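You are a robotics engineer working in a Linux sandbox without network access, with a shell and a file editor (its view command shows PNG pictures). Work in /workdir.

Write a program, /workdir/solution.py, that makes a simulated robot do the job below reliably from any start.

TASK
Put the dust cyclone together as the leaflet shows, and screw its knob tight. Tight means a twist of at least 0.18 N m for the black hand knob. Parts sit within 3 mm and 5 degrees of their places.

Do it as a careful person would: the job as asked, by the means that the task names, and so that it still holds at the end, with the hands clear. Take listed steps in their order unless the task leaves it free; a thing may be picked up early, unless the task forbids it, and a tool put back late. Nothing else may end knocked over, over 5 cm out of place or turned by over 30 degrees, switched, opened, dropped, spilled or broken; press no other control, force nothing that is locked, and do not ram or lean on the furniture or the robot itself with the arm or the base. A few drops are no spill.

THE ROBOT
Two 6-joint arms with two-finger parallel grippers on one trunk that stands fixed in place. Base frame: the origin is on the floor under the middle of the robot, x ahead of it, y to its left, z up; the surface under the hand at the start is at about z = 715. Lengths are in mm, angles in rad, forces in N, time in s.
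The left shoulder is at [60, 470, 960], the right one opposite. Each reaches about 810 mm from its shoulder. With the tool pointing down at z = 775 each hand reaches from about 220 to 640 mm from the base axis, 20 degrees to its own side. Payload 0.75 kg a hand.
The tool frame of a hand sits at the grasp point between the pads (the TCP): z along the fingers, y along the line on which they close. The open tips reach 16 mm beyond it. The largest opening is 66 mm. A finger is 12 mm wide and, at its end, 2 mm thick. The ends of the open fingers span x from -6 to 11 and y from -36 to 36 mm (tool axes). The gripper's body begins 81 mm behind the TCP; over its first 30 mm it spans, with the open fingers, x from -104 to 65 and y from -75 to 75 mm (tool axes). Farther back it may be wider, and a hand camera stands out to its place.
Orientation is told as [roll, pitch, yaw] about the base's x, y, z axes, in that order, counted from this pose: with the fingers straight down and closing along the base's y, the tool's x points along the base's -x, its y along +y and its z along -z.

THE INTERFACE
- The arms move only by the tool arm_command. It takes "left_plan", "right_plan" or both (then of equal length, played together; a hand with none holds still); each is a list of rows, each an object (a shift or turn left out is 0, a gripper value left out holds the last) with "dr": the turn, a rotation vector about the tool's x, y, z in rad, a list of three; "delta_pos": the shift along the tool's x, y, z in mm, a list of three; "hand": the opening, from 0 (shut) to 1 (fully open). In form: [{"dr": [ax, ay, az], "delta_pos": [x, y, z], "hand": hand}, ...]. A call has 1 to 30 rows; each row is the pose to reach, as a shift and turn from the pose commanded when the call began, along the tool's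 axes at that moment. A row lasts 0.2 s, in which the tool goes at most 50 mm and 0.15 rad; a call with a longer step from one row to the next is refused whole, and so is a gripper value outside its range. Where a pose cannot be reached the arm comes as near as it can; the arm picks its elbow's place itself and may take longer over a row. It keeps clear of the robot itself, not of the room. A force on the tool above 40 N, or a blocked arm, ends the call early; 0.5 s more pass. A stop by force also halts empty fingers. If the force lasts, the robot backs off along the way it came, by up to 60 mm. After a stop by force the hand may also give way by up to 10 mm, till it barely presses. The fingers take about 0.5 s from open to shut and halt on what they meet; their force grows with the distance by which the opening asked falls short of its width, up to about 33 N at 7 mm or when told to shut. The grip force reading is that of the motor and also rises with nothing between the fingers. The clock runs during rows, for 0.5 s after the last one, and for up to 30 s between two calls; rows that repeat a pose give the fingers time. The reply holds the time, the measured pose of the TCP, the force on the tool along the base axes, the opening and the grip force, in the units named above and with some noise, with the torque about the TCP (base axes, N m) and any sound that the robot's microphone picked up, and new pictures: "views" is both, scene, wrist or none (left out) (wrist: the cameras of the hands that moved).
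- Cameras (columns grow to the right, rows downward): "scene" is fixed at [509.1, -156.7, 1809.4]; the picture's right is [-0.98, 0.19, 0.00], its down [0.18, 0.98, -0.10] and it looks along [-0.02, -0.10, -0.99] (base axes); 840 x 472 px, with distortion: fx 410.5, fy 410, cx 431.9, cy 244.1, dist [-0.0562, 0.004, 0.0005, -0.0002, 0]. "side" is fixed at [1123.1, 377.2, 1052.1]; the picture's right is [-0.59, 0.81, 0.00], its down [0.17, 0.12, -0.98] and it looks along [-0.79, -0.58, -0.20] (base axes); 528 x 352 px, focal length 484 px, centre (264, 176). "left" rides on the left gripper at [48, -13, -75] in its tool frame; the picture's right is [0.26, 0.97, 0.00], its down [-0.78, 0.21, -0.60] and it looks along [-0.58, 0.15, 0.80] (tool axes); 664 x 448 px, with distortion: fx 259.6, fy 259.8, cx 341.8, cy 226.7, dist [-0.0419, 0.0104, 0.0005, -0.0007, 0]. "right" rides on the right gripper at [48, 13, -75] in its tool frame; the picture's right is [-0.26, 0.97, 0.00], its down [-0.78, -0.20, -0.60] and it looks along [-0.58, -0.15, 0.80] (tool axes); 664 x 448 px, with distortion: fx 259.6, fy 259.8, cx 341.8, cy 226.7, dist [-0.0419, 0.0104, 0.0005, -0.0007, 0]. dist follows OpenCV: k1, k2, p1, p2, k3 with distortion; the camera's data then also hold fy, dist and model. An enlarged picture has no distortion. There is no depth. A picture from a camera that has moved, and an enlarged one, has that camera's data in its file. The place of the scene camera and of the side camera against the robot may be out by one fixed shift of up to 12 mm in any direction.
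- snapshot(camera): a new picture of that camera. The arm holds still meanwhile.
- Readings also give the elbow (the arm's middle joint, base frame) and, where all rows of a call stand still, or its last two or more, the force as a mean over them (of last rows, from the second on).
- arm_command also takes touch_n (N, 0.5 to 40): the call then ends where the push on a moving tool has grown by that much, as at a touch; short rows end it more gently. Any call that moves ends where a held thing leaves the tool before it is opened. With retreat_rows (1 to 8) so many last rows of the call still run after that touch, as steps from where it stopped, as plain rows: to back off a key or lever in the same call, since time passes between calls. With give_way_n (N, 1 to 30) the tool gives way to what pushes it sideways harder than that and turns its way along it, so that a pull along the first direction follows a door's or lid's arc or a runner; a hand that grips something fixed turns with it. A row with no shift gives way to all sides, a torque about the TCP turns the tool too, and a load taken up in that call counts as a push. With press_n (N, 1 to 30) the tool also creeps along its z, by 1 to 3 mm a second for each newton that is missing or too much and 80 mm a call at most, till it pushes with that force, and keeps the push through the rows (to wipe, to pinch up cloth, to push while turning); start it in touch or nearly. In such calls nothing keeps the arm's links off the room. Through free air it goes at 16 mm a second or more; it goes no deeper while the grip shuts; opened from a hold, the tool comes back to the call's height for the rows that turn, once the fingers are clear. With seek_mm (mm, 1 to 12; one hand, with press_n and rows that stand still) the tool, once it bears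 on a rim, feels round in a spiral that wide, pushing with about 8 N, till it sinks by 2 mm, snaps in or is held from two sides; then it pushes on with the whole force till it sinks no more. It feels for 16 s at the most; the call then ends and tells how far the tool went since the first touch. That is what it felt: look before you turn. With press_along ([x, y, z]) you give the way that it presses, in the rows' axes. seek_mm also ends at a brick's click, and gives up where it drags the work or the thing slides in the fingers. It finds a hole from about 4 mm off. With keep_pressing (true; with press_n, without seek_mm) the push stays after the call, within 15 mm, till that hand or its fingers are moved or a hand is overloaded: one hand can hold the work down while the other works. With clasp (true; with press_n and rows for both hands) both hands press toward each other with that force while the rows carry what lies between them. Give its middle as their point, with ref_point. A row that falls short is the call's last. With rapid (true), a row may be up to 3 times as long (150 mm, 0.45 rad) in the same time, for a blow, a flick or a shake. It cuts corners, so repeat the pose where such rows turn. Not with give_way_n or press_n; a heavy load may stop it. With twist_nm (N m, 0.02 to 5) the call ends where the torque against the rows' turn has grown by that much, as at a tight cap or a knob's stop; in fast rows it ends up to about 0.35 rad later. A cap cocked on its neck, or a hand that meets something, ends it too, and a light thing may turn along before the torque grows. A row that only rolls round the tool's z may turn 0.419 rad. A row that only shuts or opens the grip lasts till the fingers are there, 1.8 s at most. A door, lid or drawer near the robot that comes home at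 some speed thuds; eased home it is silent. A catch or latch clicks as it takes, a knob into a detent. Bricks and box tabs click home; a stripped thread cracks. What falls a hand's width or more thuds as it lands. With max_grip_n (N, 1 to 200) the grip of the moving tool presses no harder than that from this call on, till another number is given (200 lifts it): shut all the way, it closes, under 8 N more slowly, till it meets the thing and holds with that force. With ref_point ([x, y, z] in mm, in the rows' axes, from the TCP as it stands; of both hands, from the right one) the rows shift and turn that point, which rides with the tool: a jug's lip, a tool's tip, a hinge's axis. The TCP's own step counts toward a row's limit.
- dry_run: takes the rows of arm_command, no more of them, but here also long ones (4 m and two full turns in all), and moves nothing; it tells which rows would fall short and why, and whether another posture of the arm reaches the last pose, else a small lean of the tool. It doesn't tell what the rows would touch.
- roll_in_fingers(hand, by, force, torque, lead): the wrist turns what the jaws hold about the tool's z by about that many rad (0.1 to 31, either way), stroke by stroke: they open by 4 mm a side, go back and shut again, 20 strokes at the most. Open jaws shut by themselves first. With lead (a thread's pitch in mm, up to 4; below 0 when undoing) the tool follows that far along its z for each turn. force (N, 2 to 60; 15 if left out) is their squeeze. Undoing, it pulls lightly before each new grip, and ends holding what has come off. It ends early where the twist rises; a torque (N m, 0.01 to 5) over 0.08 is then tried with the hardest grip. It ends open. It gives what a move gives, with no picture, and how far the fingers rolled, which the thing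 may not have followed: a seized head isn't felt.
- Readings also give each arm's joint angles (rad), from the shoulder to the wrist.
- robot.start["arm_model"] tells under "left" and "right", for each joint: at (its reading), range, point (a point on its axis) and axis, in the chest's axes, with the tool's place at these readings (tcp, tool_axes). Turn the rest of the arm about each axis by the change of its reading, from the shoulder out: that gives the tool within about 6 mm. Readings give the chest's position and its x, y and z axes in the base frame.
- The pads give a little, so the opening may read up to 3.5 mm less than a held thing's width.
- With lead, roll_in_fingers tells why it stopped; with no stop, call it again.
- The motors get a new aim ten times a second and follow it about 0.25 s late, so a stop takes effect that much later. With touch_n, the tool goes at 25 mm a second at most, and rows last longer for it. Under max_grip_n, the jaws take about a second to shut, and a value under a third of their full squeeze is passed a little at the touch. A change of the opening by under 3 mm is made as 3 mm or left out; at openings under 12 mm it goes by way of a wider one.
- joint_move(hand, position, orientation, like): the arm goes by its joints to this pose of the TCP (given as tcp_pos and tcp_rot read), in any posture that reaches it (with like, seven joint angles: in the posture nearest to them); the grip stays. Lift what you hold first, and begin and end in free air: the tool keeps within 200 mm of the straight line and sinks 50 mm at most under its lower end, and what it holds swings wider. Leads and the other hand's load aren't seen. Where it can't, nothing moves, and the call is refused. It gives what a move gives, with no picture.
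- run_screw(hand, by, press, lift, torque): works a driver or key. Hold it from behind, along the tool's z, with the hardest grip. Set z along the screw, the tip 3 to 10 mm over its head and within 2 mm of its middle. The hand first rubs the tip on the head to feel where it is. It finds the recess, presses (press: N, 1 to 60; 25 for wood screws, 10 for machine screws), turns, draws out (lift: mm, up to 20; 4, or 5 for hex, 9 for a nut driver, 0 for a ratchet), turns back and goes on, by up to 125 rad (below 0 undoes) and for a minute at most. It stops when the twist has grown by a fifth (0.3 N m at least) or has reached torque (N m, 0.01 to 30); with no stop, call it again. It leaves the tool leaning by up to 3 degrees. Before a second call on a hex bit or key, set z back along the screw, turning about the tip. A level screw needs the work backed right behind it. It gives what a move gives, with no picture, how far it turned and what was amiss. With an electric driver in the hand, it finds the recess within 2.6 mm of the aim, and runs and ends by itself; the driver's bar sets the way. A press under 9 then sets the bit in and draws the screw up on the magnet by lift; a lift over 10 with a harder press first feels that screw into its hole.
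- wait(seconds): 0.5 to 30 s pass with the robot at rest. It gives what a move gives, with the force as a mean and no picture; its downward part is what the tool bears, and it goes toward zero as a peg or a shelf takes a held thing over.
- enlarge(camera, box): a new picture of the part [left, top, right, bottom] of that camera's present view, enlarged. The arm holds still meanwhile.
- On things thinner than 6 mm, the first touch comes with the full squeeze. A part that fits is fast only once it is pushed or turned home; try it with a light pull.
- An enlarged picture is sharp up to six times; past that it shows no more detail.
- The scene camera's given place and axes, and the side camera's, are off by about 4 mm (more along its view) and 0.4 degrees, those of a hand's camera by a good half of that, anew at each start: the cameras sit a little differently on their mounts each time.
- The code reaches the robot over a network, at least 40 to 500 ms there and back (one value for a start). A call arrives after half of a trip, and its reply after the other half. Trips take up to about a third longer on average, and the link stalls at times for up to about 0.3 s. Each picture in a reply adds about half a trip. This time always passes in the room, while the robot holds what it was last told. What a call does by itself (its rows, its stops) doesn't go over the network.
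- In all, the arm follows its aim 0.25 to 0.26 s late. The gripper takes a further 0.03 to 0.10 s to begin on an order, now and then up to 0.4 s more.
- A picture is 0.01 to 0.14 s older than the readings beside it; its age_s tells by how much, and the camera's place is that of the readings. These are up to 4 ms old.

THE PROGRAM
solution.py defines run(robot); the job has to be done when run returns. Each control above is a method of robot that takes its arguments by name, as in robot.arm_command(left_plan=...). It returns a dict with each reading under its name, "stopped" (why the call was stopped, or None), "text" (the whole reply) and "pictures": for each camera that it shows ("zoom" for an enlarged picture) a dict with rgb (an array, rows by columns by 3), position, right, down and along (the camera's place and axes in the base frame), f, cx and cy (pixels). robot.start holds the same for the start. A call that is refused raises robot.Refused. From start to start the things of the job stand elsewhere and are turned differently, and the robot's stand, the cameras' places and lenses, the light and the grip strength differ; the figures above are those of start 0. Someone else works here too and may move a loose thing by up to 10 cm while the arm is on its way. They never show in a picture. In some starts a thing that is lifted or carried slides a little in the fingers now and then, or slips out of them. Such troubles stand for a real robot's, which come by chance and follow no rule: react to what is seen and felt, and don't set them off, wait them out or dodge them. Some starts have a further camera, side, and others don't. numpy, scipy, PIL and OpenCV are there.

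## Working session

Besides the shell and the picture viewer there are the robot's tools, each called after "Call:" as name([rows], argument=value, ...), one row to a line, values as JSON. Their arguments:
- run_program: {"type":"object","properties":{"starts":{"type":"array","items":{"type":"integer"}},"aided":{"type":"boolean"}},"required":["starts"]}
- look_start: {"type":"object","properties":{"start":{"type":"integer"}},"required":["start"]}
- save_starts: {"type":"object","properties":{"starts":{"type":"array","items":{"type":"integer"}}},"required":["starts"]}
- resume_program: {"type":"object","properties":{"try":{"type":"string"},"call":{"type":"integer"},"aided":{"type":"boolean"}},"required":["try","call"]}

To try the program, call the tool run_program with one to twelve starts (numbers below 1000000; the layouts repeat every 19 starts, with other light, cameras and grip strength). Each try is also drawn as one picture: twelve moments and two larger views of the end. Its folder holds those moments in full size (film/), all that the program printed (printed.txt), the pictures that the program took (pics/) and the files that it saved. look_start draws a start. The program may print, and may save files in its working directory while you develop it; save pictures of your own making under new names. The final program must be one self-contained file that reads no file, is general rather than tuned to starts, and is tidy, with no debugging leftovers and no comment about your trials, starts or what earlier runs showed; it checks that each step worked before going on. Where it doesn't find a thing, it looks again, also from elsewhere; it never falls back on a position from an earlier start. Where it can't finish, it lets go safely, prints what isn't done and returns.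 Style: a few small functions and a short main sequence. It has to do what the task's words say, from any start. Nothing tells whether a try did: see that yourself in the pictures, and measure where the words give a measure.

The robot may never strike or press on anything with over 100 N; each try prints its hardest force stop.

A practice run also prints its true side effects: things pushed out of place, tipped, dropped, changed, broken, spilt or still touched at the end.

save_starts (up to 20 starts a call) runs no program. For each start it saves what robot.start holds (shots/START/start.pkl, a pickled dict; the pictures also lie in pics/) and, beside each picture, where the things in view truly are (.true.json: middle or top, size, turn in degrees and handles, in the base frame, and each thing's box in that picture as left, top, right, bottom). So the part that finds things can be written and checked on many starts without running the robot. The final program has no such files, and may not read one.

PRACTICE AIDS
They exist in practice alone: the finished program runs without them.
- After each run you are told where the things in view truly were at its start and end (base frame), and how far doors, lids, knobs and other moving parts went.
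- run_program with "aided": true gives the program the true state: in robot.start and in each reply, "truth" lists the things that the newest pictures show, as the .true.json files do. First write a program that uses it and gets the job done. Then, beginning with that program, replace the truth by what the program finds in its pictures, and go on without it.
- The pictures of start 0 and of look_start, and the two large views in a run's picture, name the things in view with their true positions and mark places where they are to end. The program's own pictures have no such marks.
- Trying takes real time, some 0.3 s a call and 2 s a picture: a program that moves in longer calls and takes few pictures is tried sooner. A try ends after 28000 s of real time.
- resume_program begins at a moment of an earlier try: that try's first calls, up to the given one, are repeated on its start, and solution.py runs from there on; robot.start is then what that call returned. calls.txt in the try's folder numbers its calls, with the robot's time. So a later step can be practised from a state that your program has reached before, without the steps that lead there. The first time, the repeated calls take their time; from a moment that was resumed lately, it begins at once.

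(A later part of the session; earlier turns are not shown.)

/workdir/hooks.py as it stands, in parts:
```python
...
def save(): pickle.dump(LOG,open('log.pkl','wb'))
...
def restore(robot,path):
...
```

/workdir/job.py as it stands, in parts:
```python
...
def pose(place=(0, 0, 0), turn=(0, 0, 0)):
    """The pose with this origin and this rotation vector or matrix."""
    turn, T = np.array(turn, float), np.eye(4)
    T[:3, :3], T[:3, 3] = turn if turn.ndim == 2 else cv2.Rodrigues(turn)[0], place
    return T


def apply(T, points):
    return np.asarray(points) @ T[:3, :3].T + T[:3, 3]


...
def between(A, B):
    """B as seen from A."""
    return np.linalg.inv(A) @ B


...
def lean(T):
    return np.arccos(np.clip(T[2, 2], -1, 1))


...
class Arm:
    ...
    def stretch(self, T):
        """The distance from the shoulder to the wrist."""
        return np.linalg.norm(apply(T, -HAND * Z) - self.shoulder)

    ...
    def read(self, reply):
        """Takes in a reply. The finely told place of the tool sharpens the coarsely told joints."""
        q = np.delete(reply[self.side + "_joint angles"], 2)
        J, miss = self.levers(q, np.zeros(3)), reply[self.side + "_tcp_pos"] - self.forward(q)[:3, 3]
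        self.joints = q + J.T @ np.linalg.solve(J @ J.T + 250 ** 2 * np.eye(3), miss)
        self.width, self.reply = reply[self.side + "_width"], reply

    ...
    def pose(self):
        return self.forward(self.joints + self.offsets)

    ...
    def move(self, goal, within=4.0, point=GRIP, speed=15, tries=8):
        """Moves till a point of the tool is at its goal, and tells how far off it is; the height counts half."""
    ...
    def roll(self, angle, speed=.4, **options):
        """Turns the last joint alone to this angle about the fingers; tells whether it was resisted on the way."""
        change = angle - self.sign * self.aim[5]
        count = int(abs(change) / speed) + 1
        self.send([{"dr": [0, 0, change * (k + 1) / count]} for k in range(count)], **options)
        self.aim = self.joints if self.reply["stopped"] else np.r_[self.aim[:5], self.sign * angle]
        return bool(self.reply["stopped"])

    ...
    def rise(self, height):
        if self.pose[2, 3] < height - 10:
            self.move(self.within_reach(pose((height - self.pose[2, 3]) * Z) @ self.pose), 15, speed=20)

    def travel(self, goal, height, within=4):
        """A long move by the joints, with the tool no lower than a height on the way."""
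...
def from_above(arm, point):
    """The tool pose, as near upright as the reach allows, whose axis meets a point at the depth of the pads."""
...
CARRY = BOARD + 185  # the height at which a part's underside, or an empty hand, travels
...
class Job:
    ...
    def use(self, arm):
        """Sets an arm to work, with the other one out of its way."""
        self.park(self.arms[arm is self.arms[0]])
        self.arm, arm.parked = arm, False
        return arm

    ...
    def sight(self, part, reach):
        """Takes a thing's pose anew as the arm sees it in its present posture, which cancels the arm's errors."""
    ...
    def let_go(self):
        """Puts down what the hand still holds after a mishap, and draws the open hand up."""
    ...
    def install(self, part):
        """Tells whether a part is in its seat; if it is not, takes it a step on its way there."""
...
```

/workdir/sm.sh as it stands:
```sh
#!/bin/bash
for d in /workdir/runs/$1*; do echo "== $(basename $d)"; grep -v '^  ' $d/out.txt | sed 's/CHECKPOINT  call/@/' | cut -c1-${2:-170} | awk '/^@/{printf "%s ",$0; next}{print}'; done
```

Call:
run_program(starts=[25,28,32,35,37])

```text
start 25: the program ran to its end; ended at 1251 s after 714 calls; force stops 0; side effects: none; picture: runs/025_start25/film.png
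truly, at the start (base frame, mm): orange cone middle [385.0, 285.0, 749.0], turned -94.0 degrees; pleated filter middle [528.0, 179.0, 753.0], turned 6.0 degrees; mesh sleeve middle [482.0, -78.0, 753.0], turned 110.0 degrees; clear dome middle [465.0, -175.0, 774.0], turned -90.0 degrees; black hand knob middle [347.0, 131.0, 737.0], turned 8.0 degrees; cyclone foot middle [454.0, 30.0, 797.0], turned -90.0 degrees; grey job board middle [435.0, 30.0, 729.0], turned -90.0 degrees; black hand vacuum plug middle [645.0, 0.0, 734.0], turned -25.0 degrees; grit crumb middle [726.0, 111.0, 718.0], turned -130.0 degrees
truly, at the end (base frame, mm): orange cone middle [474.0, 25.0, 755.0], turned 154.0 degrees; pleated filter middle [474.0, 25.0, 803.0], turned -34.0 degrees; mesh sleeve middle [475.0, 25.0, 803.0], turned -171.0 degrees; clear dome middle [474.0, 25.0, 808.0], turned 1.0 degrees; black hand knob middle [474.0, 24.0, 866.0], turned 117.0 degrees; cyclone leaflet middle [426.0, -469.0, 848.0], turned -89.0 degrees; hand vacuum cord middle [626.0, -275.0, 721.0]
truly, parts that move: dust cup release button slides from 0 (shut) to 3 (open) mm: -0 at the start, -0 to -0 on the way, -0 at the end

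start 28: the program ran to its end; ended at 991 s after 606 calls; force stops 0; side effects: none; picture: runs/025_start28/film.png
truly, at the start (base frame, mm): orange cone middle [493.0, 276.0, 737.0], turned 127.0 degrees; pleated filter middle [409.0, 101.0, 753.0], turned -159.0 degrees; mesh sleeve middle [369.0, -189.0, 753.0], turned -115.0 degrees; clear dome middle [490.0, -147.0, 774.0], turned 12.0 degrees; black hand knob middle [536.0, 223.0, 737.0], turned 9.0 degrees; cyclone foot middle [454.0, -20.0, 797.0], turned -90.0 degrees; grey job board middle [435.0, -20.0, 729.0], turned -90.0 degrees; grit crumb by the sockets middle [689.0, 190.0, 717.0], turned -29.0 degrees; grit crumb by the sockets middle [689.0, 173.0, 718.0], turned 22.0 degrees; grit crumb by the sockets middle [686.0, 144.0, 717.0], turned 55.0 degrees; black hand vacuum plug middle [645.0, -50.0, 734.0], turned -25.0 degrees; grit crumb by the sockets middle [683.0, 122.0, 718.0], turned -122.0 degrees
truly, at the end (base frame, mm): orange cone middle [480.0, -13.0, 761.0], turned 6.0 degrees; pleated filter middle [477.0, -13.0, 809.0], turned -90.0 degrees; mesh sleeve middle [477.0, -13.0, 809.0], turned -26.0 degrees; clear dome middle [476.0, -12.0, 814.0], turned 65.0 degrees; black hand knob middle [472.0, -13.0, 877.0], turned 168.0 degrees; cyclone foot middle [458.0, -15.0, 802.0], turned -85.0 degrees; grey job board middle [435.0, -20.0, 729.0], turned -90.0 degrees; black hand vacuum plug middle [645.0, -50.0, 734.0], turned -25.0 degrees; grit crumb by the sockets middle [683.0, 122.0, 718.0], turned -122.0 degrees; grit crumb middle [728.0, 35.0, 718.0], turned 107.0 degrees; grit crumb middle [726.0, 61.0, 718.0], turned -130.0 degrees; grit crumb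 by the sockets middle [686.0, 144.0, 717.0], turned 55.0 degrees; grit crumb middle [751.0, 32.0, 717.0], turned 18.0 degrees; grit crumb by the sockets middle [689.0, 173.0, 718.0], turned 22.0 degrees; grit crumb by the sockets middle [689.0, 190.0, 717.0], turned -29.0 degrees; hand vacuum cord middle [626.0, -325.0, 721.0]
truly, parts that move: dust cup release button slides from 0 (shut) to 3 (open) mm: -0 at the start, -0 to -0 on the way, -0 at the end; hand vacuum switch turns from -11 (shut) to 11 (open) degrees: -11 at the start, -11 to -11 on the way, -11 at the end
Failure('too many attempts')

start 32: the program ran to its end; ended at 586 s after 374 calls; force stops 0; side effects: none; picture: runs/025_start32/film.png
truly, at the start (base frame, mm): orange cone middle [336.0, 244.0, 737.0], turned 176.0 degrees; pleated filter middle [428.0, 124.0, 753.0], turned 40.0 degrees; mesh sleeve middle [372.0, -170.0, 753.0], turned 67.0 degrees; clear dome middle [350.0, -286.0, 774.0], turned 143.0 degrees; black hand knob middle [418.0, 19.0, 737.0], turned -95.0 degrees; cyclone foot middle [354.0, -70.0, 797.0], turned -90.0 degrees; grey job board middle [335.0, -70.0, 729.0], turned -90.0 degrees; steel parts dish middle [650.0, 175.0, 723.0], turned 94.0 degrees; black hand vacuum plug middle [545.0, -100.0, 734.0], turned -25.0 degrees
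truly, at the end (base frame, mm): orange cone middle [372.0, -75.0, 755.0], turned 11.0 degrees; pleated filter middle [372.0, -75.0, 803.0], turned -40.0 degrees; mesh sleeve middle [372.0, -75.0, 803.0], turned 63.0 degrees; clear dome middle [372.0, -75.0, 808.0], turned -170.0 degrees; black hand knob middle [372.0, -75.0, 865.0], turned -136.0 degrees; cyclone leaflet middle [332.0, -614.0, 848.0], turned -85.0 degrees; hand vacuum cord middle [526.0, -375.0, 721.0]; hand vacuum switch middle [711.0, -400.0, 864.0], turned to -11.0 degrees (shut -11.0, open 11.0); silver hand vacuum middle [634.0, -393.0, 797.0], turned 85.0 degrees; dust cup release button middle [712.0, -374.0, 826.0], slid to -0.0 (shut 0.0, open 3.0); fan speed knob middle [770.0, -544.0, 975.0], turned to 0.0 degrees (shut 0.0, open 100.0); yellow desk fan middle [698.0, -602.0, 862.0], turned 89.0 degrees; fan rotor middle [714.0, -602.0, 870.0], turned to -0.0 degrees (shut 0.0, open 360.0); cyclone foot middle [353.0, -73.0, 797.0], turned -94.0 degrees
truly, parts that move: fan speed knob turns from 0 (shut) to 100 (open) degrees: 0 at the start, 0 to 0 on the way, 0 at the end; fan rotor turns from 0 (shut) to 360 (open) degrees: -0 at the start, -0 to -0 on the way, -0 at the end; dust cup release button slides from 0 (shut) to 3 (open) mm: -0 at the start, -0 to -0 on the way, -0 at the end; hand vacuum switch turns from -11 (shut) to 11 (open) degrees: -11 at the start, -11 to -11 on the way, -11 at the end

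start 35: the program ran to its end; ended at 1170 s after 531 calls; force stops 1, the hardest at 46 N; side effects: none; picture: runs/025_start35/film.png
truly, at the start (base frame, mm): orange cone middle [498.0, 42.0, 749.0], turned -21.0 degrees; pleated filter middle [420.0, 126.0, 753.0], turned 144.0 degrees; mesh sleeve middle [369.0, -290.0, 753.0], turned 28.0 degrees; clear dome middle [498.0, -251.0, 774.0], turned 104.0 degrees; black hand knob middle [559.0, 155.0, 732.0], turned -90.0 degrees; cyclone foot middle [454.0, -70.0, 797.0], turned -90.0 degrees; grey job board middle [435.0, -70.0, 729.0], turned -90.0 degrees; black hand vacuum plug middle [645.0, -100.0, 734.0], turned -25.0 degrees; cyclone leaflet middle [438.0, -570.0, 848.0], turned -91.0 degrees; grit crumb by the sockets middle [683.0, 72.0, 718.0], turned -122.0 degrees; hand vacuum cord middle [626.0, -375.0, 721.0]; grit crumb by the sockets middle [686.0, 94.0, 717.0], turned 55.0 degrees; grit crumb by the sockets middle [689.0, 123.0, 718.0], turned 22.0 degrees; grit crumb by the sockets middle [689.0, 140.0, 717.0], turned -29.0 degrees; grit crumb by the sockets middle [687.0, 162.0, 718.0], turned -30.0 degrees
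truly, at the end (base frame, mm): orange cone middle [470.0, -65.0, 755.0], turned -63.0 degrees; pleated filter middle [470.0, -65.0, 803.0], turned -153.0 degrees; mesh sleeve middle [470.0, -65.0, 803.0], turned 165.0 degrees; clear dome middle [470.0, -65.0, 808.0], turned 144.0 degrees; black hand knob middle [559.0, 155.0, 732.0], turned -90.0 degrees; cyclone foot middle [451.0, -67.0, 797.0], turned -86.0 degrees; grey job board middle [435.0, -70.0, 729.0], turned -90.0 degrees; black hand vacuum plug middle [645.0, -100.0, 734.0], turned -25.0 degrees
truly, parts that move: hand vacuum switch turns from -11 (shut) to 11 (open) degrees: -11 at the start, -11 to -11 on the way, -11 at the end; dust cup release button slides from 0 (shut) to 3 (open) mm: -0 at the start, -0 to -0 on the way, -0 at the end
Failure('too many attempts')

start 37: the program ran to its end; ended at 727 s after 465 calls; force stops 0; side effects: none; picture: runs/025_start37/film.png
truly, at the start (base frame, mm): orange cone middle [350.0, 145.0, 749.0], turned -90.0 degrees; pleated filter middle [432.0, 288.0, 753.0], turned 69.0 degrees; mesh sleeve middle [326.0, 229.0, 753.0], turned -37.0 degrees; clear dome middle [433.0, -139.0, 774.0], turned -175.0 degrees; black hand knob middle [503.0, 98.0, 728.0], turned -172.0 degrees; cyclone foot middle [403.0, 30.0, 797.0], turned -90.0 degrees; grey job board middle [385.0, 30.0, 729.0], turned -90.0 degrees; black hand vacuum plug middle [595.0, 0.0, 734.0], turned -25.0 degrees; steel parts dish middle [700.0, 275.0, 723.0], turned 94.0 degrees; hand vacuum cord middle [576.0, -275.0, 721.0]
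truly, at the end (base frame, mm): orange cone middle [422.0, 26.0, 755.0], turned -81.0 degrees; pleated filter middle [422.0, 26.0, 803.0], turned 50.0 degrees; mesh sleeve middle [421.0, 26.0, 803.0], turned 0.0 degrees; clear dome middle [421.0, 26.0, 808.0], turned -114.0 degrees; black hand knob middle [422.0, 26.0, 865.0], turned -142.0 degrees; cyclone leaflet middle [408.0, -490.0, 848.0], turned -89.0 degrees; hand vacuum cord middle [576.0, -275.0, 721.0]; yellow desk fan middle [748.0, -501.0, 862.0], turned 90.0 degrees; hand vacuum switch middle [761.0, -300.0, 864.0], turned to -11.0 degrees (shut -11.0, open 11.0); silver hand vacuum middle [684.0, -293.0, 797.0], turned 85.0 degrees; fan rotor middle [764.0, -501.0, 870.0], turned to -0.0 degrees (shut 0.0, open 360.0); fan speed knob middle [820.0, -444.0, 975.0], turned to 0.0 degrees (shut 0.0, open 100.0)
truly, parts that move: hand vacuum switch turns from -11 (shut) to 11 (open) degrees: -11 at the start, -11 to -11 on the way, -11 at the end; fan speed knob turns from 0 (shut) to 100 (open) degrees: 0 at the start, 0 to 0 on the way, 0 at the end; fan rotor turns from 0 (shut) to 360 (open) degrees: -0 at the start, -0 to -0 on the way, -0 at the end; dust cup release button slides from 0 (shut) to 3 (open) mm: -0 at the start, -0 to -0 on the way, -0 at the end
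```

```bash
cd /workdir && ./sm.sh 025
```

```text
== 025_start25
@ 0 t 0.0 @ 66 t 126.1 cone left [ 0.1 15.  15. ]
peck 0 [0. 0. 0.] [  1.3  -1.4 138.7] [ -0.7   0.6 133.4]
end [ 0.4 -0.8 16.7]
@ 104 t 192.5 @ 106 t 193.7 filter left [ 0.1 15.1 15. ]
peck 0 [0. 0. 0.] [  0.3  -0.9 133.5] [  0.6  -1.4 132.3]
end [-0.   0.9 49.2]
@ 134 t 237.1 @ 137 t 239.8 sleeve right [ 0.6 25.6 25. ]
peck 0 [0. 0. 0.] [  3.5   1.9 102.6] [  3.5   1.8 102.6]
peck 1 [-0.  0.  0.] [-1.9 -2.3 92.2] [-1.5 -2.6 92.3]
end [ 0.3  0.4 49.9]
@ 178 t 311.0 @ 180 t 312.1 dome right [ 0.4 30.3 30. ]
Trying again: the foot is no longer where it was.
@ 184 t 318.2 dome right [ 0.4 30.3 28.9]
Trying again: the foot is no longer where it was.
@ 271 t 469.2 dome right [ 0.4 30.3 28.9]
Trying again: the foot is no longer where it was.
@ 361 t 622.8 dome right [ 0.4 30.3 28.9]
Trying again: the foot is no longer where it was.
@ 448 t 772.9 dome right [ 0.4 30.3 28.9]
Trying again: the right arm was stopped in row 6 (right hand): the held thing left the tool; the commanded pose is now the measured one.
@ 548 t 945.8 dome right [ 0.7 30.5 30. ]
peck 0 [0. 0. 0.] [-0.4  0.7 54.4] [-0.1  0.5 54.1]
end [-0.2 -0.3 33.1]
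@ 588 t 1017.5 @ 591 t 1020.0 knob left [ 0.5 10.5 10. ]
peck 0 [0. 0. 0.] [ -0.5  -0.7 137.7] [ -0.   -0.5 134.5]
end [ -0.   -0.5 134.5]
@ 624 t 1080.0 lean 3.7242256683503285
stroke False [ -0.5   1.5 134.2] 0.2 j -2.59 0.07 0.08 [9.4, -10.9, 1.3] 32.3
stroke False [ -0.4   1.4 134.1] 0.1 j -2.59 0.11 0.1 [6.3, -7.0, -1.4] 32.0
stroke False [  0.5   2.6 133.2] 0.4 j -2.6 0.14 0.04 [9.7, -12.3, 2.4] 30.7
stroke False [  1.1  -2.2 132.2] 0.4 j -2.59 0.09 0.08 [7.0, -9.7, -0.6] 32.3
stroke False [  0.7   0.4 130.9] 0.4 j -2.6 0.12 0.03 [-10.2, 10.1, -0.7] 32.0
stroke False [  0.5   2.  129.7] 0.4 j -2.59 0.11 0.11 [-9.8, 10.3, 0.2] 32.3
stroke False [  0.8   1.4 129. ] 0.4 j -2.6 0.1 0.08 [-9.8, 10.0, 0.4] 32.3
stroke False [ -0.1   0.9 127.8] 0.4 j -2.59 0.1 0.08 [-8.0, 8.1, 0.0] 32.3
stroke True [ -0.1   2.2 126.9] 0.3 j 1.01 -0.31 0.07 [7.4, -8.6, 3.4] 32.7
knob at [  2.1  -5.6 126.7]
@ 708 t 1238.5 @ 710 t 1241.9 DONE
== 025_start28
@ 0 t 0.0 @ 94 t 164.6 Trying again: no hand reaches the cone.
@ 94 t 164.6 cone left [85.1 45.2 40. ]
Trying again: the cone is no longer where it was.
@ 117 t 221.2 Trying again: no hand reaches the cone.
@ 138 t 259.7 Trying again: no hand reaches the cone.
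@ 166 t 312.9 Trying again: no hand reaches the cone.
@ 171 t 326.1 cone left [ 84.9  39.1 -57.3]
Trying again: the cone is no longer where it was.
@ 185 t 365.6 cone left [73.  34.3 40. ]
peck 0 [0. 0. 0.] [  0.5  -0.9 133.3] [  0.6  -2.  133.2]
end [-0.2  0.2 14.7]
@ 229 t 442.8 @ 235 t 450.9 filter left [ 0.3 24.9 25. ]
peck 0 [0. 0. 0.] [ -1.5  -0.2 127.7] [ -1.3  -1.  127.5]
end [ 0.4  0.2 49.1]
@ 275 t 515.0 @ 278 t 518.4 sleeve right [ 0.3 15.3 15. ]
peck 0 [0. 0. 0.] [ 0.4  0.7 95.2] [-0.   0.1 95.3]
end [ 0.9 -0.2 50.8]
@ 315 t 586.7 @ 317 t 588.0 dome right [ 0.3 19.7 20. ]
peck 0 [0. 0. 0.] [ 0.9  0.9 55.8] [ 0.2  0.4 55.3]
end [ 0.8  1.6 35.5]
@ 343 t 633.2 @ 346 t 635.7 knob left [ 0.3 25.3 25. ]
peck 0 [0. 0. 0.] [ -0.4   0.4 134.9] [ -0.   -0.5 134.8]
end [ -0.   -0.5 134.8]
@ 378 t 693.0 lean 6.3025357464390765
stroke False [ -5.5  -2.8 130.4] 0.1 j 2.59 0.16 0.08 [0.5, -1.0, -0.3] 32.2
stroke True [ -9.5  -6.2 129.4] 0.1 j 1.64 -0.08 0.12 [-5.7, -5.2, -1.6] 0.0
Trying again: the knob is no longer where it was.
@ 459 t 807.0 knob right [ 8.9 16.9 20. ]
peck 0 [0. 0. 0.] [  0.1   1.5 137.6] [  0.1   1.1 137.6]
peck 1 [-0.  0.  0.] [  2.   -0.1 137.6] [  0.4  -0.6 137.3]
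peck 2 [ 0.  -0.5  0. ] [  0.2  -1.2 139.3] [ -0.2  -1.8 137.4]
peck 3 [0.5 0.6 0. ] [  0.2   0.8 137.7] [  1.8   1.5 137.9]
peck 4 [-0.9 -0.2  0. ] [ -1.1   1.4 140.8] [ -1.9   0.8 137.5]
peck 5 [ 0.9 -0.6  0. ] [  1.8  -0.8 137.6] [  1.8   0.1 137.6]
peck 6 [-0.3  1.2  0. ] [  0.4  -0.1 138.8] [  1.7  -0.5 137. ]
end [ -0.4   1.9 136.8]
@ 561 t 943.5 Trying again: the foot is no longer where it was.
@ 566 t 949.0 Trying again: the foot is no longer where it was.
@ 570 t 953.5 Trying again: the foot is no longer where it was.
@ 574 t 957.6 Trying again: the foot is no longer where it was.
@ 578 t 961.7 Trying again: the foot is no longer where it was.
@ 582 t 965.9 Trying again: the foot is no longer where it was.
@ 586 t 969.8 Trying again: the foot is no longer where it was.
@ 590 t 973.8 Trying again: the foot is no longer where it was.
@ 594 t 977.8 Trying again: the foot is no longer where it was.
@ 598 t 981.9 Trying again: the foot is no longer where it was.
@ 602 t 986.1 Trying again: the foot is no longer where it was.
Traceback (most recent call last):
job.Failure: too many attempts
== 025_start32
@ 0 t 0.0 @ 111 t 173.0 cone left [73.1 53.2 20. ]
peck 0 [0. 0. 0.] [ -0.6   0.2 132.2] [ -0.    0.2 132.2]
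end [ 0.3 -0.9 17. ]
@ 148 t 239.8 @ 150 t 240.7 filter left [ 0.1 20.  20. ]
peck 0 [0. 0. 0.] [  0.5   0.7 133.2] [  1.3   1.2 132.2]
end [-1.1  0.1 49.9]
@ 189 t 291.8 @ 192 t 294.2 sleeve right [0.3 0.3 0. ]
peck 0 [0. 0. 0.] [-0.2 -0.3 93.4] [ 0.3 -0.9 93.2]
end [-0.3 -0.7 48.8]
@ 222 t 342.1 @ 224 t 343.1 dome right [0.3 5.  5. ]
peck 0 [0. 0. 0.] [ 0.8 -0.2 51.1] [ 1.5 -0.3 51.1]
end [ 0.4  0.3 33.8]
@ 251 t 383.2 @ 254 t 385.3 knob left [ 0.3 20.  20. ]
peck 0 [0. 0. 0.] [  0.1  -1.4 135. ] [  0.5  -0.3 135.3]
end [  0.5  -0.3 135.3]
@ 292 t 439.9 lean 0.0
stroke False [  0.4  -0.4 134.8] 0.6 j 2.59 0.11 0.03 [3.7, 3.4, 0.1] 32.8
stroke False [  0.7  -1.9 134. ] 0.3 j 2.59 0.05 0.07 [0.3, -0.2, -0.7] 32.2
stroke False [  0.5  -1.2 132.9] 0.4 j 2.59 0.06 0.05 [2.3, 1.6, 2.5] 32.0
stroke False [  0.9  -1.7 132.1] 0.8 j 2.6 0.13 0.09 [4.5, 6.0, 1.0] 32.0
stroke False [  1.   -1.7 130.7] 0.3 j 2.59 0.11 0.04 [1.0, -0.1, 0.3] 32.2
stroke False [  0.4  -0.7 129.7] 0.7 j 2.59 0.13 0.03 [0.5, 0.1, 1.2] 32.8
stroke False [  0.9  -0.8 128.8] 0.5 j 2.59 0.11 0.07 [3.2, 4.3, 0.9] 33.2
stroke True [  1.4  -3.2 127.5] 0.3 j 0.44 -0.22 0.06 [0.1, 1.9, 0.2] 32.4
knob at [  0.9  -5.4 127.3]
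@ 368 t 574.5 @ 370 t 577.2 DONE
== 025_start35
@ 0 t 0.0 @ 104 t 192.8 cone left [ 0.3 30.  30. ]
peck 0 [0. 0. 0.] [ -0.   -1.7 138.4] [ -1.4  -1.  134.2]
end [-2.7  4.9 14.5]
@ 144 t 270.5 @ 146 t 272.0 filter left [ 0.1 30.1 30. ]
peck 0 [0. 0. 0.] [  0.5   0.5 134.2] [  0.8   0.2 134.2]
end [ 0.7 -0.5 50.5]
@ 179 t 328.1 @ 182 t 330.7 sleeve right [ 0.8 10.4 10. ]
peck 0 [0. 0. 0.] [-0.   0.2 96.7] [ 0.5 -0.8 96.6]
end [-1.2  1.1 49.7]
@ 225 t 410.1 @ 227 t 411.4 dome right [ 0.4 15.1 15. ]
Trying again: the foot is no longer where it was.
@ 231 t 421.1 dome right [ 0.4 15.1 14.7]
peck 0 [0. 0. 0.] [-0.5  1.2 54.4] [-0.3  1.2 54.4]
end [ 0.8  0.1 34.2]
@ 275 t 503.4 @ 278 t 505.9 knob left [ 51.6  38.4 -57.3]
Trying again: the knob lies otherwise than it seemed.
@ 287 t 527.1 knob left [ 38.5  20.2 -57.3]
Trying again: the knob is no longer where it was.
@ 294 t 543.2 Trying again: no hand reaches the knob.
@ 302 t 552.4 Trying again: no hand reaches the knob.
@ 332 t 626.5 Trying again: no hand reaches the knob.
@ 347 t 663.0 Trying again: no hand reaches the knob.
@ 351 t 681.5 knob left [ 49.2  21.7 -57.3]
Trying again: the left arm was stopped in row 4 (left hand): the force on the tool passed its limit at 46 N (the readings are from after the stop); the commanded pose is 
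@ 386 t 785.1 Trying again: no hand reaches the knob.
@ 388 t 788.8 Trying again: no hand reaches the knob.
@ 418 t 855.7 Trying again: no hand reaches the knob.
@ 450 t 943.6 Trying again: no hand reaches the knob.
@ 482 t 1029.5 Trying again: no hand reaches the knob.
@ 511 t 1107.1 Trying again: no hand reaches the knob.
@ 526 t 1141.7 Trying again: no hand reaches the knob.
Traceback (most recent call last):
job.Failure: too many attempts
== 025_start37
@ 0 t 0.0 @ 93 t 150.9 cone left [ 0.1  9.9 10. ]
Trying again: the cone is no longer where it was.
@ 104 t 170.3 cone left [ 0.7 10.4 10. ]
peck 0 [0. 0. 0.] [ -0.   -0.8 131.3] [ -0.3  -0.5 131. ]
end [ 0.3  0.9 15.5]
@ 138 t 230.6 @ 140 t 231.7 filter left [0.4 5.4 5. ]
peck 0 [0. 0. 0.] [  0.8  -0.2 132.7] [ -0.2  -0.1 132.4]
end [ 0.6  0.6 48.9]
@ 178 t 284.2 @ 181 t 286.9 sleeve left [0.5 4.7 5. ]
peck 0 [0. 0. 0.] [ 0.6  2.4 95. ] [ 0.3  2.2 87.8]
end [ 0.9 -0.1 49.8]
@ 220 t 344.7 @ 222 t 345.6 dome right [ 0.7 20.4 20. ]
peck 0 [0. 0. 0.] [ 0.2 -1.  52.8] [ 0.2 -0.5 52.9]
end [-0.1 -1.4 32.8]
@ 265 t 411.9 @ 268 t 414.0 knob left [ 11.9  42.1 -57.3]
Trying again: the knob does not sit in the hand.
@ 284 t 443.4 knob left [5.3 0.6 5. ]
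peck 0 [0. 0. 0.] [  0.1   0.1 135.4] [ -0.3   0.8 135.2]
end [ -0.3   0.8 135.2]
@ 334 t 530.0 lean 0.0
stroke False [ -0.1   2.3 134.9] 0.9 j -2.59 0.16 0.06 [3.2, -6.2, -0.6] 33.0
stroke False [ -0.9   2.  134.2] 0.9 j -2.59 0.13 0.07 [5.2, -8.0, 5.4] 32.8
stroke False [ -0.7   3.4 133.2] 0.8 j -2.59 0.12 0.08 [-7.2, 8.3, 0.1] 32.2
stroke False [ -0.3   3.2 132.1] 0.8 j -2.59 0.08 0.08 [-3.5, 3.1, -0.3] 32.2
stroke False [ -1.8   3.8 131.1] 0.9 j -2.59 0.12 0.08 [-11.4, 12.9, -0.8] 32.5
stroke False [ -6.4   0.9 130.5] 0.5 j -2.58 0.12 0.04 [-10.2, 12.9, -0.8] 32.5
stroke False [ -1.5   0.5 128.8] 1.2 j -2.59 0.13 0.05 [-0.4, -0.9, 2.4] 33.0
stroke True [ -0.6   3.4 128.1] 1.0 j -2.59 0.0 0.06 [-8.2, 9.4, -2.3] 0.0
stroke True [  1.6   0.2 127. ] 0.9 j 2.36 -0.17 0.06 [-8.7, 10.5, -2.9] 32.8
knob at [  0.7  -2.7 127.3]
@ 459 t 714.3 @ 461 t 717.5 DONE
```

```bash
cd /workdir && sed -n '/call 378/,/call 459/p' runs/025_start28/out.txt | cut -c1-200 | head -50; echo; sed -n '/call 334/,$p' runs/025_start37/out.txt | cut -c1-200
```

```text
CHECKPOINT  call 378 t 693.0
  move left to [473.  -23.5 912. ] within 15 miss [-0.8  1.3 -2.9] calls 1 t 695.8
  [111] locate knob q=0.65 at [475.8 -28.1 860.5] tilt [-0.3  0.6] moved [-0.2 -0.3 -0.5] in tool [13.1 -1.4 48. ] 0.2s
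  move left to [466.2 -15.1 982. ] within 15 miss [-1.1  1.   0.4] calls 1 t 698.1
  move left to [ 390.   380.1 1070. ] within 30 miss [-3.7  3.4  0.1] calls 1 t 705.7
  move right to [473.2 -30.7 912.8] within 4 miss [ 1.3  0.1 -3.8] calls 1 t 713.2
  [112] locate stack q=0.56 at [479.6 -24.4 730.5] tilt [0. 0.] moved [3.6 3.4 4.6] in tool [  3.9   1.6 176.3] 0.2s
  [113] recog knob q=0.64 at [478.7 -25.6 862.1] tilt [ 0.2 -0.1] moved [2.9 2.5 1.6] in tool [ 0.3  1.3 49.2] 0.2s
  [114] recog knob q=0.75 at [476.8 -26.  864.3] tilt [-0.   0.2] moved [-1.8 -0.3  2.2] in tool [-1.6 -3.5 37. ] 0.2s
lean 6.3025357464390765
  move right to [477.  -26.6 882.5] within 1 miss [0.3 0.1 0.8] calls 4 t 726.6
  [115] recog knob q=0.74 at [475.  -28.5 860.9] tilt [-0.1  0. ] moved [-1.8 -2.6 -3.4] in tool [-5.5  2.6 22. ] 0.2s
  fingers (0, 20) 32.2 18.8 t 729.0
stroke False [ -5.5  -2.8 130.4] 0.1 j 2.59 0.16 0.08 [0.5, -1.0, -0.3] 32.2
  move right to [477.  -26.6 882.5] within 1 miss [1.1 1.  3.7] calls 4 t 745.9
  [116] recog knob q=0.72 at [472.1 -32.9 860. ] tilt [-0.  -0.1] moved [-2.9 -4.4 -0.9] in tool [-10.4   6.2  24.6] 0.2s
  fingers (0, 20) 29.8 17.2 t 748.3
stroke True [ -9.5  -6.2 129.4] 0.1 j 1.64 -0.08 0.12 [-5.7, -5.2, -1.6] 0.0
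  fingers (0,) 0.0 25.6 t 759.2
  twist -0.95 0.11 0.0
  twist -0.9 0.12 0.0
  twist -0.85 0.11 0.0
  twist -0.8 0.11 0.0
  twist -0.75 0.13 0.0
  twist -0.7 0.08 0.0
  twist -0.65 0.1 0.0
  twist -0.6 0.14 0.0
  twist -0.55 0.09 0.0
  twist -0.5 0.05 0.0
  twist -0.45 0.13 0.0
  twist -0.4 0.08 0.0
  twist -0.35 0.07 0.0
  twist -0.3 0.06 0.0
  twist -0.25 0.1 0.0
  twist -0.2 0.1 0.0
  twist -0.15 0.09 0.0
  twist -0.1 0.09 0.0
  twist -0.05 0.12 0.0
  twist 0.0 0.11 0.0
  twist 0.05 0.14 0.0
  twist 0.1 0.1 0.0
  twist 0.15 0.1 0.0
  twist 0.2 0.09 0.0
  twist 0.25 0.11 0.0
  twist 0.3 0.09 0.0
  twist 0.35 0.11 0.0
  twist 0.4 0.1 0.0
  twist 0.45 0.12 0.0
  twist 0.5 0.08 0.0
  twist 0.55 0.09 0.0

CHECKPOINT  call 334 t 530.0
  [91] locate knob q=0.64 at [421.5  30.8 863.5] tilt [-0.2 -0. ] moved [-1.2  0.1  0.1] in tool [ 1.9  1.  44.1] 0.2s
  move left to [422.6  30.7 915.4] within 4 miss [ 1.8 -0.3  2.8] calls 1 t 534.4
  [92] locate stack q=0.68 at [422.1  29.8 728.8] tilt [-0.  0.] moved [-0.5 -0.9  0.4] in tool [  1.   -1.4 187.9] 0.2s
  [93] recog knob q=0.76 at [421.3  31.4 863.5] tilt [-0.4 -0.3] moved [-0.2  0.7 -0. ] in tool [-0.5 -2.3 52.8] 0.4s
  [94] recog knob q=0.76 at [422.8  31.  863.3] tilt [-0.1  0.6] moved [ 1.5 -0.5 -0.2] in tool [-0.7  1.4 49.9] 0.2s
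lean 0.0
  move left to [422.   31.2 880.8] within 1 miss [-1.1 -0.5 -2. ] calls 4 t 545.6
  [95] recog knob q=0.71 at [422.4  32.1 863.7] tilt [-0.8  0.4] moved [-0.3  1.1  0.4] in tool [-0.6 -1.3 15.3] 0.2s
  fingers (0, 20) 33.0 19.3 t 547.6
stroke False [ -0.1   2.3 134.9] 0.9 j -2.59 0.16 0.06 [3.2, -6.2, -0.6] 33.0
  move left to [422.   31.2 880.8] within 1 miss [0.6 0.3 0.3] calls 1 t 559.3
  [96] recog knob q=0.68 at [421.6  31.8 863. ] tilt [-0.9  0. ] moved [-0.9 -0.2 -0.7] in tool [ 1.1  0.9 17.8] 0.2s
  fingers (0, 20) 32.8 18.8 t 561.4
stroke False [ -0.9   2.  134.2] 0.9 j -2.59 0.13 0.07 [5.2, -8.0, 5.4] 32.8
  move left to [422.   31.2 880.8] within 1 miss [-0.4  0.1  1.5] calls 2 t 574.7
  [97] recog knob q=0.73 at [422.1  33.3 862. ] tilt [-0.6  0.5] moved [ 0.5  1.4 -1. ] in tool [-1.   0.  20.2] 0.4s
  fingers (0, 20) 32.2 18.1 t 576.5
stroke False [ -0.7   3.4 133.2] 0.8 j -2.59 0.12 0.08 [-7.2, 8.3, 0.1] 32.2
  move left to [422.   31.2 880.8] within 1 miss [-0.  -0.3  0.3] calls 4 t 591.0
  [98] recog knob q=0.71 at [422.4  32.9 860.9] tilt [-0.6  0.6] moved [ 0.3 -0.3 -1.1] in tool [-1.5 -0.  20.1] 0.1s
  fingers (0, 20) 32.2 17.9 t 593.0
stroke False [ -0.3   3.2 132.1] 0.8 j -2.59 0.08 0.08 [-3.5, 3.1, -0.3] 32.2
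  move left to [422.   31.2 880.8] within 1 miss [-0.4  0.6  0.1] calls 2 t 605.4
  [99] recog knob q=0.68 at [421.   33.8 859.9] tilt [-0.8  0.5] moved [-1.4  0.9 -1. ] in tool [-1.3  0.7 21. ] 0.2s
  fingers (0, 20) 32.5 19.3 t 607.3
stroke False [ -1.8   3.8 131.1] 0.9 j -2.59 0.12 0.08 [-11.4, 12.9, -0.8] 32.5
  move left to [422.   31.2 880.8] within 1 miss [ 0.1 -0.6  2.8] calls 4 t 622.0
  [100] recog knob q=0.63 at [416.   31.8 859.3] tilt [-0.4  0.3] moved [-5.  -2.1 -0.6] in tool [-1.5  6.6 24.4] 0.2s
  fingers (0, 20) 32.5 17.6 t 623.8
stroke False [ -6.4   0.9 130.5] 0.5 j -2.58 0.12 0.04 [-10.2, 12.9, -0.8] 32.5
  move left to [422.   31.2 880.8] within 1 miss [0.3 1.1 0.8] calls 4 t 637.6
  [101] recog knob q=0.65 at [420.7  30.5 857.6] tilt [-1.1  0.3] moved [ 4.7 -1.3 -1.7] in tool [ 2.2  2.1 23.8] 0.2s
  fingers (0, 20) 33.0 18.3 t 639.4
stroke False [ -1.5   0.5 128.8] 1.2 j -2.59 0.13 0.05 [-0.4, -0.9, 2.4] 33.0
  [102] recog knob q=0.67 at [422.2  33.2 856.9] tilt [-0.7  0.7] moved [ 1.5  2.6 -0.7] in tool [-1.4 -0.1 23. ] 0.2s
  fingers (0, 20) 33.0 18.5 t 651.8
stroke True [ -0.6   3.4 128.1] 1.0 j -2.59 0.0 0.06 [-8.2, 9.4, -2.3] 0.0
  fingers (0,) 0.0 19.9 t 665.1
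  twist -0.95 0.12 0.0
  twist -0.9 0.12 0.0
  twist -0.85 0.1 0.0
  twist -0.8 0.1 0.0
  twist -0.75 0.09 0.0
  twist -0.7 0.09 0.0
  twist -0.65 0.08 0.0
  twist -0.6 0.12 0.0
  twist -0.55 0.05 0.0
  twist -0.5 0.09 0.0
  twist -0.45 0.09 0.0
  twist -0.4 0.09 0.0
  twist -0.35 0.08 0.0
  twist -0.3 0.13 0.0
  twist -0.25 0.09 0.0
  twist -0.2 0.08 0.0
  twist -0.15 0.1 0.0
  twist -0.1 0.11 0.0
  twist -0.05 0.1 0.0
  twist 0.0 0.06 0.0
  twist 0.05 0.1 0.0
  twist 0.1 0.08 0.0
  twist 0.15 0.11 0.0
  twist 0.2 0.12 0.0
  twist 0.25 0.1 0.0
  twist 0.3 0.06 0.0
  twist 0.35 0.11 0.0
  twist 0.4 0.13 0.0
  twist 0.45 0.07 0.0
  twist 0.5 0.09 0.0
  twist 0.55 0.09 0.0
  twist 0.6 0.07 0.0
  twist 0.65 0.07 0.0
  twist 0.7 0.05 0.0
  twist 0.75 0.07 0.0
  twist 0.8 0.1 0.0
  twist 0.85 0.11 0.0
  twist 0.9 0.07 0.0
  twist 0.95 0.08 0.0
  move left to [422.   31.2 880.8] within 1 miss [-0.2 -0.9 -0.5] calls 1 t 704.1
  [103] recog knob q=0.64 at [423.7  29.7 855.8] tilt [-0.8  0.3] moved [ 1.6 -3.4 -1. ] in tool [ 1.6 -1.1 23.8] 0.2s
  fingers (0, 20) 32.5 19.4 t 705.9
stroke True [  1.6   0.2 127. ] 0.9 j 2.36 -0.17 0.06 [-8.7, 10.5, -2.9] 32.8
  fingers (0,) 33.0 29.0 t 710.9
  twist -0.95 0.35 33.0
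  twist -0.9 0.4 32.8
  [104] recog knob q=0.70 at [422.3  27.  856.1] tilt [0.1 0.5] moved [-1.4 -2.7  0.3] in tool [ 2.1  0.7 24.4] 0.1s
knob at [  0.7  -2.7 127.3]
CHECKPOINT  call 459 t 714.3
  move left to [424.   26.6 912. ] within 15 miss [ 0.4  0.4 -0.8] calls 1 t 717.5
CHECKPOINT  call 461 t 717.5
  move left to [412.7  41.1 982. ] within 15 miss [-0.3  0.2 -4.4] calls 1 t 719.0
  move left to [ 389.9  380.  1070. ] within 30 miss [-4.6  1.2 -0.1] calls 1 t 726.6
DONE
```

```bash
cd /workdir && cat > solution.py <<'E'
import sys,traceback; sys.path.insert(0,'/workdir')
import hooks
from job import *
def run(robot):
    sys.stdout=open('out.txt','w',buffering=1)
    hooks.install()
    try:
        J=hooks.restore(robot,'025_start28/cp_378.pkl'); knob=J.parts[4]
        J.let_go(); J.install(knob)
        for side in (1,0):
            arm=J.use(J.arms[side])
            tool=from_above(arm,apply(knob.pose,12*Z)); print('lean',180-np.degrees(lean(tool)),arm.stretch(tool))
            arm.travel(tool@pose(-35*Z),CARRY); J.sight(knob,10)
            tool=from_above(arm,apply(knob.pose,12*Z))
            arm.move(tool,1); J.sight(knob,8)
            for a in [-2.6,*np.linspace(-2.6,2.6,9)[1:],*np.linspace(2.6,-2.6,5)[1:]]:
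                arm.roll(a); J.sight(knob,8); K=between(arm.pose,knob.pose)
                print('R',arm.side,round(a,2),'tcp',arm.pose[:3,3],'knob',apply(knob.pose,12*Z),'in tool',apply(K,12*Z),'tilt',np.degrees(knob.pose[:2,2]),'q',np.degrees(arm.joints).round(2).tolist())
            arm.roll(0); arm.rise(CARRY+20)
    except Exception as e:
        traceback.print_exc(file=sys.stdout); print(repr(e),file=sys.__stdout__)
    finally: hooks.save()
E
```

```text
(no output)
```

Call:
resume_program(try="025_start28", call=378)

```text
start 28: the program ran to its end; ended at 815 s after 92 calls; force stops 0; side effects: none; picture: runs/026_start28/film.png
truly, at the start (base frame, mm): orange cone middle [493.0, 276.0, 737.0], turned 127.0 degrees; pleated filter middle [409.0, 101.0, 753.0], turned -159.0 degrees; mesh sleeve middle [369.0, -189.0, 753.0], turned -115.0 degrees; clear dome middle [490.0, -147.0, 774.0], turned 12.0 degrees; black hand knob middle [536.0, 223.0, 737.0], turned 9.0 degrees; cyclone foot middle [454.0, -20.0, 797.0], turned -90.0 degrees; grey job board middle [435.0, -20.0, 729.0], turned -90.0 degrees; grit crumb by the sockets middle [689.0, 190.0, 717.0], turned -29.0 degrees; grit crumb by the sockets middle [689.0, 173.0, 718.0], turned 22.0 degrees; grit crumb by the sockets middle [686.0, 144.0, 717.0], turned 55.0 degrees; black hand vacuum plug middle [645.0, -50.0, 734.0], turned -25.0 degrees; grit crumb by the sockets middle [683.0, 122.0, 718.0], turned -122.0 degrees
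truly, at the end (base frame, mm): orange cone middle [474.0, -21.0, 755.0], turned -1.0 degrees; pleated filter middle [474.0, -21.0, 803.0], turned -96.0 degrees; mesh sleeve middle [475.0, -22.0, 803.0], turned -34.0 degrees; clear dome middle [475.0, -21.0, 808.0], turned 63.0 degrees; black hand knob middle [474.0, -21.0, 873.0], turned -66.0 degrees; cyclone foot middle [455.0, -20.0, 797.0], turned -91.0 degrees; grey job board middle [435.0, -20.0, 729.0], turned -90.0 degrees; black hand vacuum plug middle [645.0, -50.0, 734.0], turned -25.0 degrees; cyclone leaflet middle [436.0, -537.0, 848.0], turned -93.0 degrees; grit crumb by the sockets middle [683.0, 122.0, 718.0], turned -122.0 degrees; grit crumb middle [728.0, 35.0, 718.0], turned 107.0 degrees; grit crumb by the sockets middle [686.0, 144.0, 717.0], turned 55.0 degrees; grit crumb middle [726.0, 61.0, 718.0], turned -130.0 degrees; grit crumb by the sockets middle [689.0, 173.0, 718.0], turned 22.0 degrees; grit crumb middle [751.0, 32.0, 717.0], turned 18.0 degrees; grit crumb by the sockets middle [689.0, 190.0, 717.0], turned -29.0 degrees
truly, parts that move: dust cup release button slides from 0 (shut) to 3 (open) mm: -0 at the start, -0 to -0 on the way, -0 at the end; hand vacuum switch turns from -11 (shut) to 11 (open) degrees: -11 at the start, -11 to -11 on the way, -11 at the end
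```

```bash
cd /workdir && ./sm.sh 026 220
```

```text
== 026_start28
@ 378 t 693.0 lean 5.443099053742856 599.1600948993365
R right -2.6 tcp [479.4 -25.3 893.4] knob [475.2 -28.5 872.9] in tool [-7.1  3.6 19.5] tilt [-0.  -0.2] q [47.13, 56.61, 29.63, 1.41, 83.41, -148.6]
R right -1.95 tcp [479.2 -25.2 894.1] knob [474.7 -28.3 872.9] in tool [-4.   7.3 20.3] tilt [-0.   0.4] q [47.17, 56.34, 30.02, 1.35, 83.16, -112.06]
R right -1.3 tcp [479.4 -25.3 891.5] knob [475.1 -27.9 873.2] in tool [ 0.8  7.4 17.5] tilt [0.1 0.4] q [47.19, 56.55, 30.11, 1.22, 82.99, -74.64]
R right -0.65 tcp [479.  -25.2 903.7] knob [475.5 -27.6 873.1] in tool [ 6.3  5.7 29.7] tilt [0.4 0.5] q [47.19, 56.31, 28.26, 1.33, 84.79, -37.37]
R right 0.0 tcp [479.1 -24.9 896.1] knob [475.8 -27.5 873.2] in tool [ 7.3  0.4 22.1] tilt [0.7 0.2] q [47.2, 56.74, 28.86, 1.34, 84.02, -0.08]
R right 0.65 tcp [478.8 -25.4 900.1] knob [475.9 -27.8 873.2] in tool [ 6.1 -4.3 26.2] tilt [-0.1  0.1] q [47.19, 56.55, 28.45, 1.35, 84.62, 36.96]
R right 1.3 tcp [479.3 -24.4 895.6] knob [476.4 -28.1 873.3] in tool [ 1.4 -7.7 21.4] tilt [ 0.4 -0.5] q [47.15, 56.94, 28.59, 1.55, 84.05, 74.33]
R right 1.95 tcp [479.3 -24.9 901.3] knob [476.2 -28.4 873.1] in tool [-3.6 -7.8 27.2] tilt [ 0.  -0.9] q [47.13, 56.57, 28.22, 1.5, 84.62, 111.4]
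R right 2.6 tcp [478.1 -26.3 892.3] knob [475.8 -28.8 873.1] in tool [-5.  -2.8 18.6] tilt [ 0.  -0.7] q [47.13, 56.67, 29.66, 1.49, 83.83, 148.54]
R right 1.3 tcp [479.6 -25.  895.7] knob [476.3 -28.2 873.2] in tool [ 1.9 -7.5 21.7] tilt [ 0.5 -0.5] q [47.15, 56.74, 28.94, 1.37, 83.89, 75.07]
R right 0.0 tcp [478.6 -25.2 900.2] knob [475.9 -27.7 873.1] in tool [ 7.4 -0.1 26.4] tilt [0.7 0.1] q [47.19, 56.4, 28.75, 1.42, 84.41, 0.77]
R right -1.3 tcp [478.7 -25.4 892.9] knob [475.1 -27.9 873.2] in tool [ 1.2  6.9 19. ] tilt [0.  0.4] q [47.19, 56.35, 30.22, 1.34, 83.11, -74.18]
R right -2.6 tcp [479.9 -24.7 898.1] knob [475.1 -28.5 872.8] in tool [-8.6  4.5 24.2] tilt [-0.1 -0.2] q [47.16, 56.16, 29.65, 1.33, 83.31, -148.46]
lean 16.61577605879387 599.7017943793829
R left -2.6 tcp [473.1 -26.7 880.2] knob [473.6 -26.7 872.1] in tool [-2.   0.7  7.8] tilt [-0.   0.4] q [49.14, 58.62, 29.94, 0.87, 76.43, 148.84]
R left -1.95 tcp [472.7 -25.2 879.1] knob [474.5 -26.5 872.3] in tool [-0.5 -0.3  7.2] tilt [0.1 0.2] q [49.07, 58.73, 29.82, 0.93, 76.91, 112.05]
R left -1.3 tcp [473.7 -26.2 881. ] knob [475.2 -26.5 872.2] in tool [-0.6  1.6  8.8] tilt [-0.2 -0.1] q [49.01, 58.9, 29.21, 1.08, 77.01, 74.68]
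R left -0.65 tcp [474.5 -25.7 880.6] knob [475.7 -27.  872.6] in tool [0.4 0.5 8.2] tilt [-0.7  0.1] q [48.96, 59.25, 28.58, 0.95, 77.43, 37.56]
R left 0.0 tcp [475.4 -26.  881.5] knob [475.7 -27.9 872.5] in tool [ 1.1 -1.   9. ] tilt [-0.8  0.4] q [48.98, 59.51, 27.93, 0.73, 77.69, 0.43]
R left 0.65 tcp [474.9 -26.2 879.4] knob [475.1 -28.7 872.8] in tool [-0.9 -1.1  6.9] tilt [-0.1  0.3] q [49.03, 59.89, 27.53, 0.75, 77.95, -36.71]
R left 1.3 tcp [474.8 -26.2 883.5] knob [474.4 -28.9 872.7] in tool [-1.6 -1.9 10.9] tilt [0.4 0.2] q [49.05, 60.11, 26.29, 0.7, 79.01, -74.13]
R left 1.95 tcp [474.8 -26.2 880.9] knob [473.7 -28.4 872.6] in tool [-2.6 -0.5  8.2] tilt [-0.1 -0.9] q [49.07, 59.68, 27.67, 0.64, 77.92, -111.06]
R left 2.6 tcp [472.9 -25.  877.6] knob [473.2 -28.1 872.2] in tool [-0.2  2.1  5.9] tilt [-0.5 -0.8] q [49.09, 59.32, 28.9, 0.73, 77.56, -148.24]
R left 1.3 tcp [474.9 -25.2 880.2] knob [474.4 -29.1 872.8] in tool [-2.9 -0.3  7.9] tilt [0.4 0.3] q [49.03, 60.16, 26.79, 0.56, 78.76, -74.48]
R left 0.0 tcp [475.4 -24.7 880.2] knob [475.9 -28.4 872.6] in tool [-0.9 -2.   8.1] tilt [-0.5  0.2] q [48.93, 60.07, 26.96, 0.67, 78.66, -0.15]
R left -1.3 tcp [474.5 -24.3 880.2] knob [475.3 -26.7 872.2] in tool [ 0.9 -0.2  8.3] tilt [ 0.1 -0. ] q [48.9, 59.36, 28.36, 0.89, 77.9, 73.96]
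R left -2.6 tcp [473.9 -25.  877.9] knob [473.5 -26.7 872. ] in tool [0.1 1.5 5.9] tilt [-0.1  0.4] q [48.99, 58.8, 29.95, 0.87, 76.57, 148.76]
```

```bash
cd /workdir && cat > solution.py <<'E'
import sys,traceback; sys.path.insert(0,'/workdir')
import hooks,job
from job import *
def run(robot):
    sys.stdout=open('out.txt','w',buffering=1)
    hooks.install()
    try:
        J=hooks.restore(robot,'025_start28/cp_378.pkl'); knob=J.parts[4]
        J.let_go()
        arm=J.use(J.arms[1])
        for reach,speed in ((597,.4),(597,.2),(590,.4),(583,.4),(570,.4)):
            job.REACH=reach
            tool=from_above(arm,apply(knob.pose,45*Z)); print('lean',180-np.degrees(lean(tool)),arm.stretch(tool),speed)
            arm.travel(tool,CARRY); arm.move(tool,1)
            print('   start',arm.pose[:3,3]-tool[:3,3],'aim-q',np.degrees(arm.aim-arm.joints).round(2).tolist())
            arm.read(robot.wait(seconds=1.5)); print('   wait',arm.pose[:3,3]-tool[:3,3])
            for a in [-2.6,0,2.6,0,-2.6,2.6,0]:
                arm.roll(a,speed)
                print('R',a,'tcp',arm.pose[:3,3]-tool[:3,3],'q',np.degrees(arm.joints).round(2).tolist(),arm.reply['clock'])
        print(arm.reply['text'])
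    except Exception as e:
        traceback.print_exc(file=sys.stdout); print(repr(e),file=sys.__stdout__)
    finally: hooks.save()
E
```

```text
(no output)
```

Call:
resume_program(try="025_start28", call=378)

```text
start 28: the program ran to its end; ended at 842 s after 68 calls; force stops 0; side effects: none; picture: runs/027_start28/film.png
truly, at the start (base frame, mm): orange cone middle [493.0, 276.0, 737.0], turned 127.0 degrees; pleated filter middle [409.0, 101.0, 753.0], turned -159.0 degrees; mesh sleeve middle [369.0, -189.0, 753.0], turned -115.0 degrees; clear dome middle [490.0, -147.0, 774.0], turned 12.0 degrees; black hand knob middle [536.0, 223.0, 737.0], turned 9.0 degrees; cyclone foot middle [454.0, -20.0, 797.0], turned -90.0 degrees; grey job board middle [435.0, -20.0, 729.0], turned -90.0 degrees; grit crumb by the sockets middle [689.0, 190.0, 717.0], turned -29.0 degrees; grit crumb by the sockets middle [689.0, 173.0, 718.0], turned 22.0 degrees; grit crumb by the sockets middle [686.0, 144.0, 717.0], turned 55.0 degrees; black hand vacuum plug middle [645.0, -50.0, 734.0], turned -25.0 degrees; grit crumb by the sockets middle [683.0, 122.0, 718.0], turned -122.0 degrees
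truly, at the end (base frame, mm): orange cone middle [474.0, -21.0, 755.0], turned -1.0 degrees; pleated filter middle [474.0, -21.0, 803.0], turned -96.0 degrees; mesh sleeve middle [475.0, -22.0, 803.0], turned -34.0 degrees; clear dome middle [475.0, -21.0, 808.0], turned 63.0 degrees; black hand knob middle [474.0, -21.0, 873.0], turned -66.0 degrees; cyclone foot middle [455.0, -20.0, 797.0], turned -91.0 degrees; grey job board middle [435.0, -20.0, 729.0], turned -90.0 degrees; black hand vacuum plug middle [645.0, -50.0, 734.0], turned -25.0 degrees; grit crumb by the sockets middle [683.0, 122.0, 718.0], turned -122.0 degrees; grit crumb middle [728.0, 35.0, 718.0], turned 107.0 degrees; grit crumb middle [726.0, 61.0, 718.0], turned -130.0 degrees; grit crumb by the sockets middle [686.0, 144.0, 717.0], turned 55.0 degrees; grit crumb middle [727.0, 75.0, 718.0], turned 71.0 degrees; grit crumb middle [751.0, 32.0, 717.0], turned 18.0 degrees; grit crumb by the sockets middle [689.0, 173.0, 718.0], turned 22.0 degrees; grit crumb middle [754.0, 56.0, 718.0], turned -119.0 degrees
```

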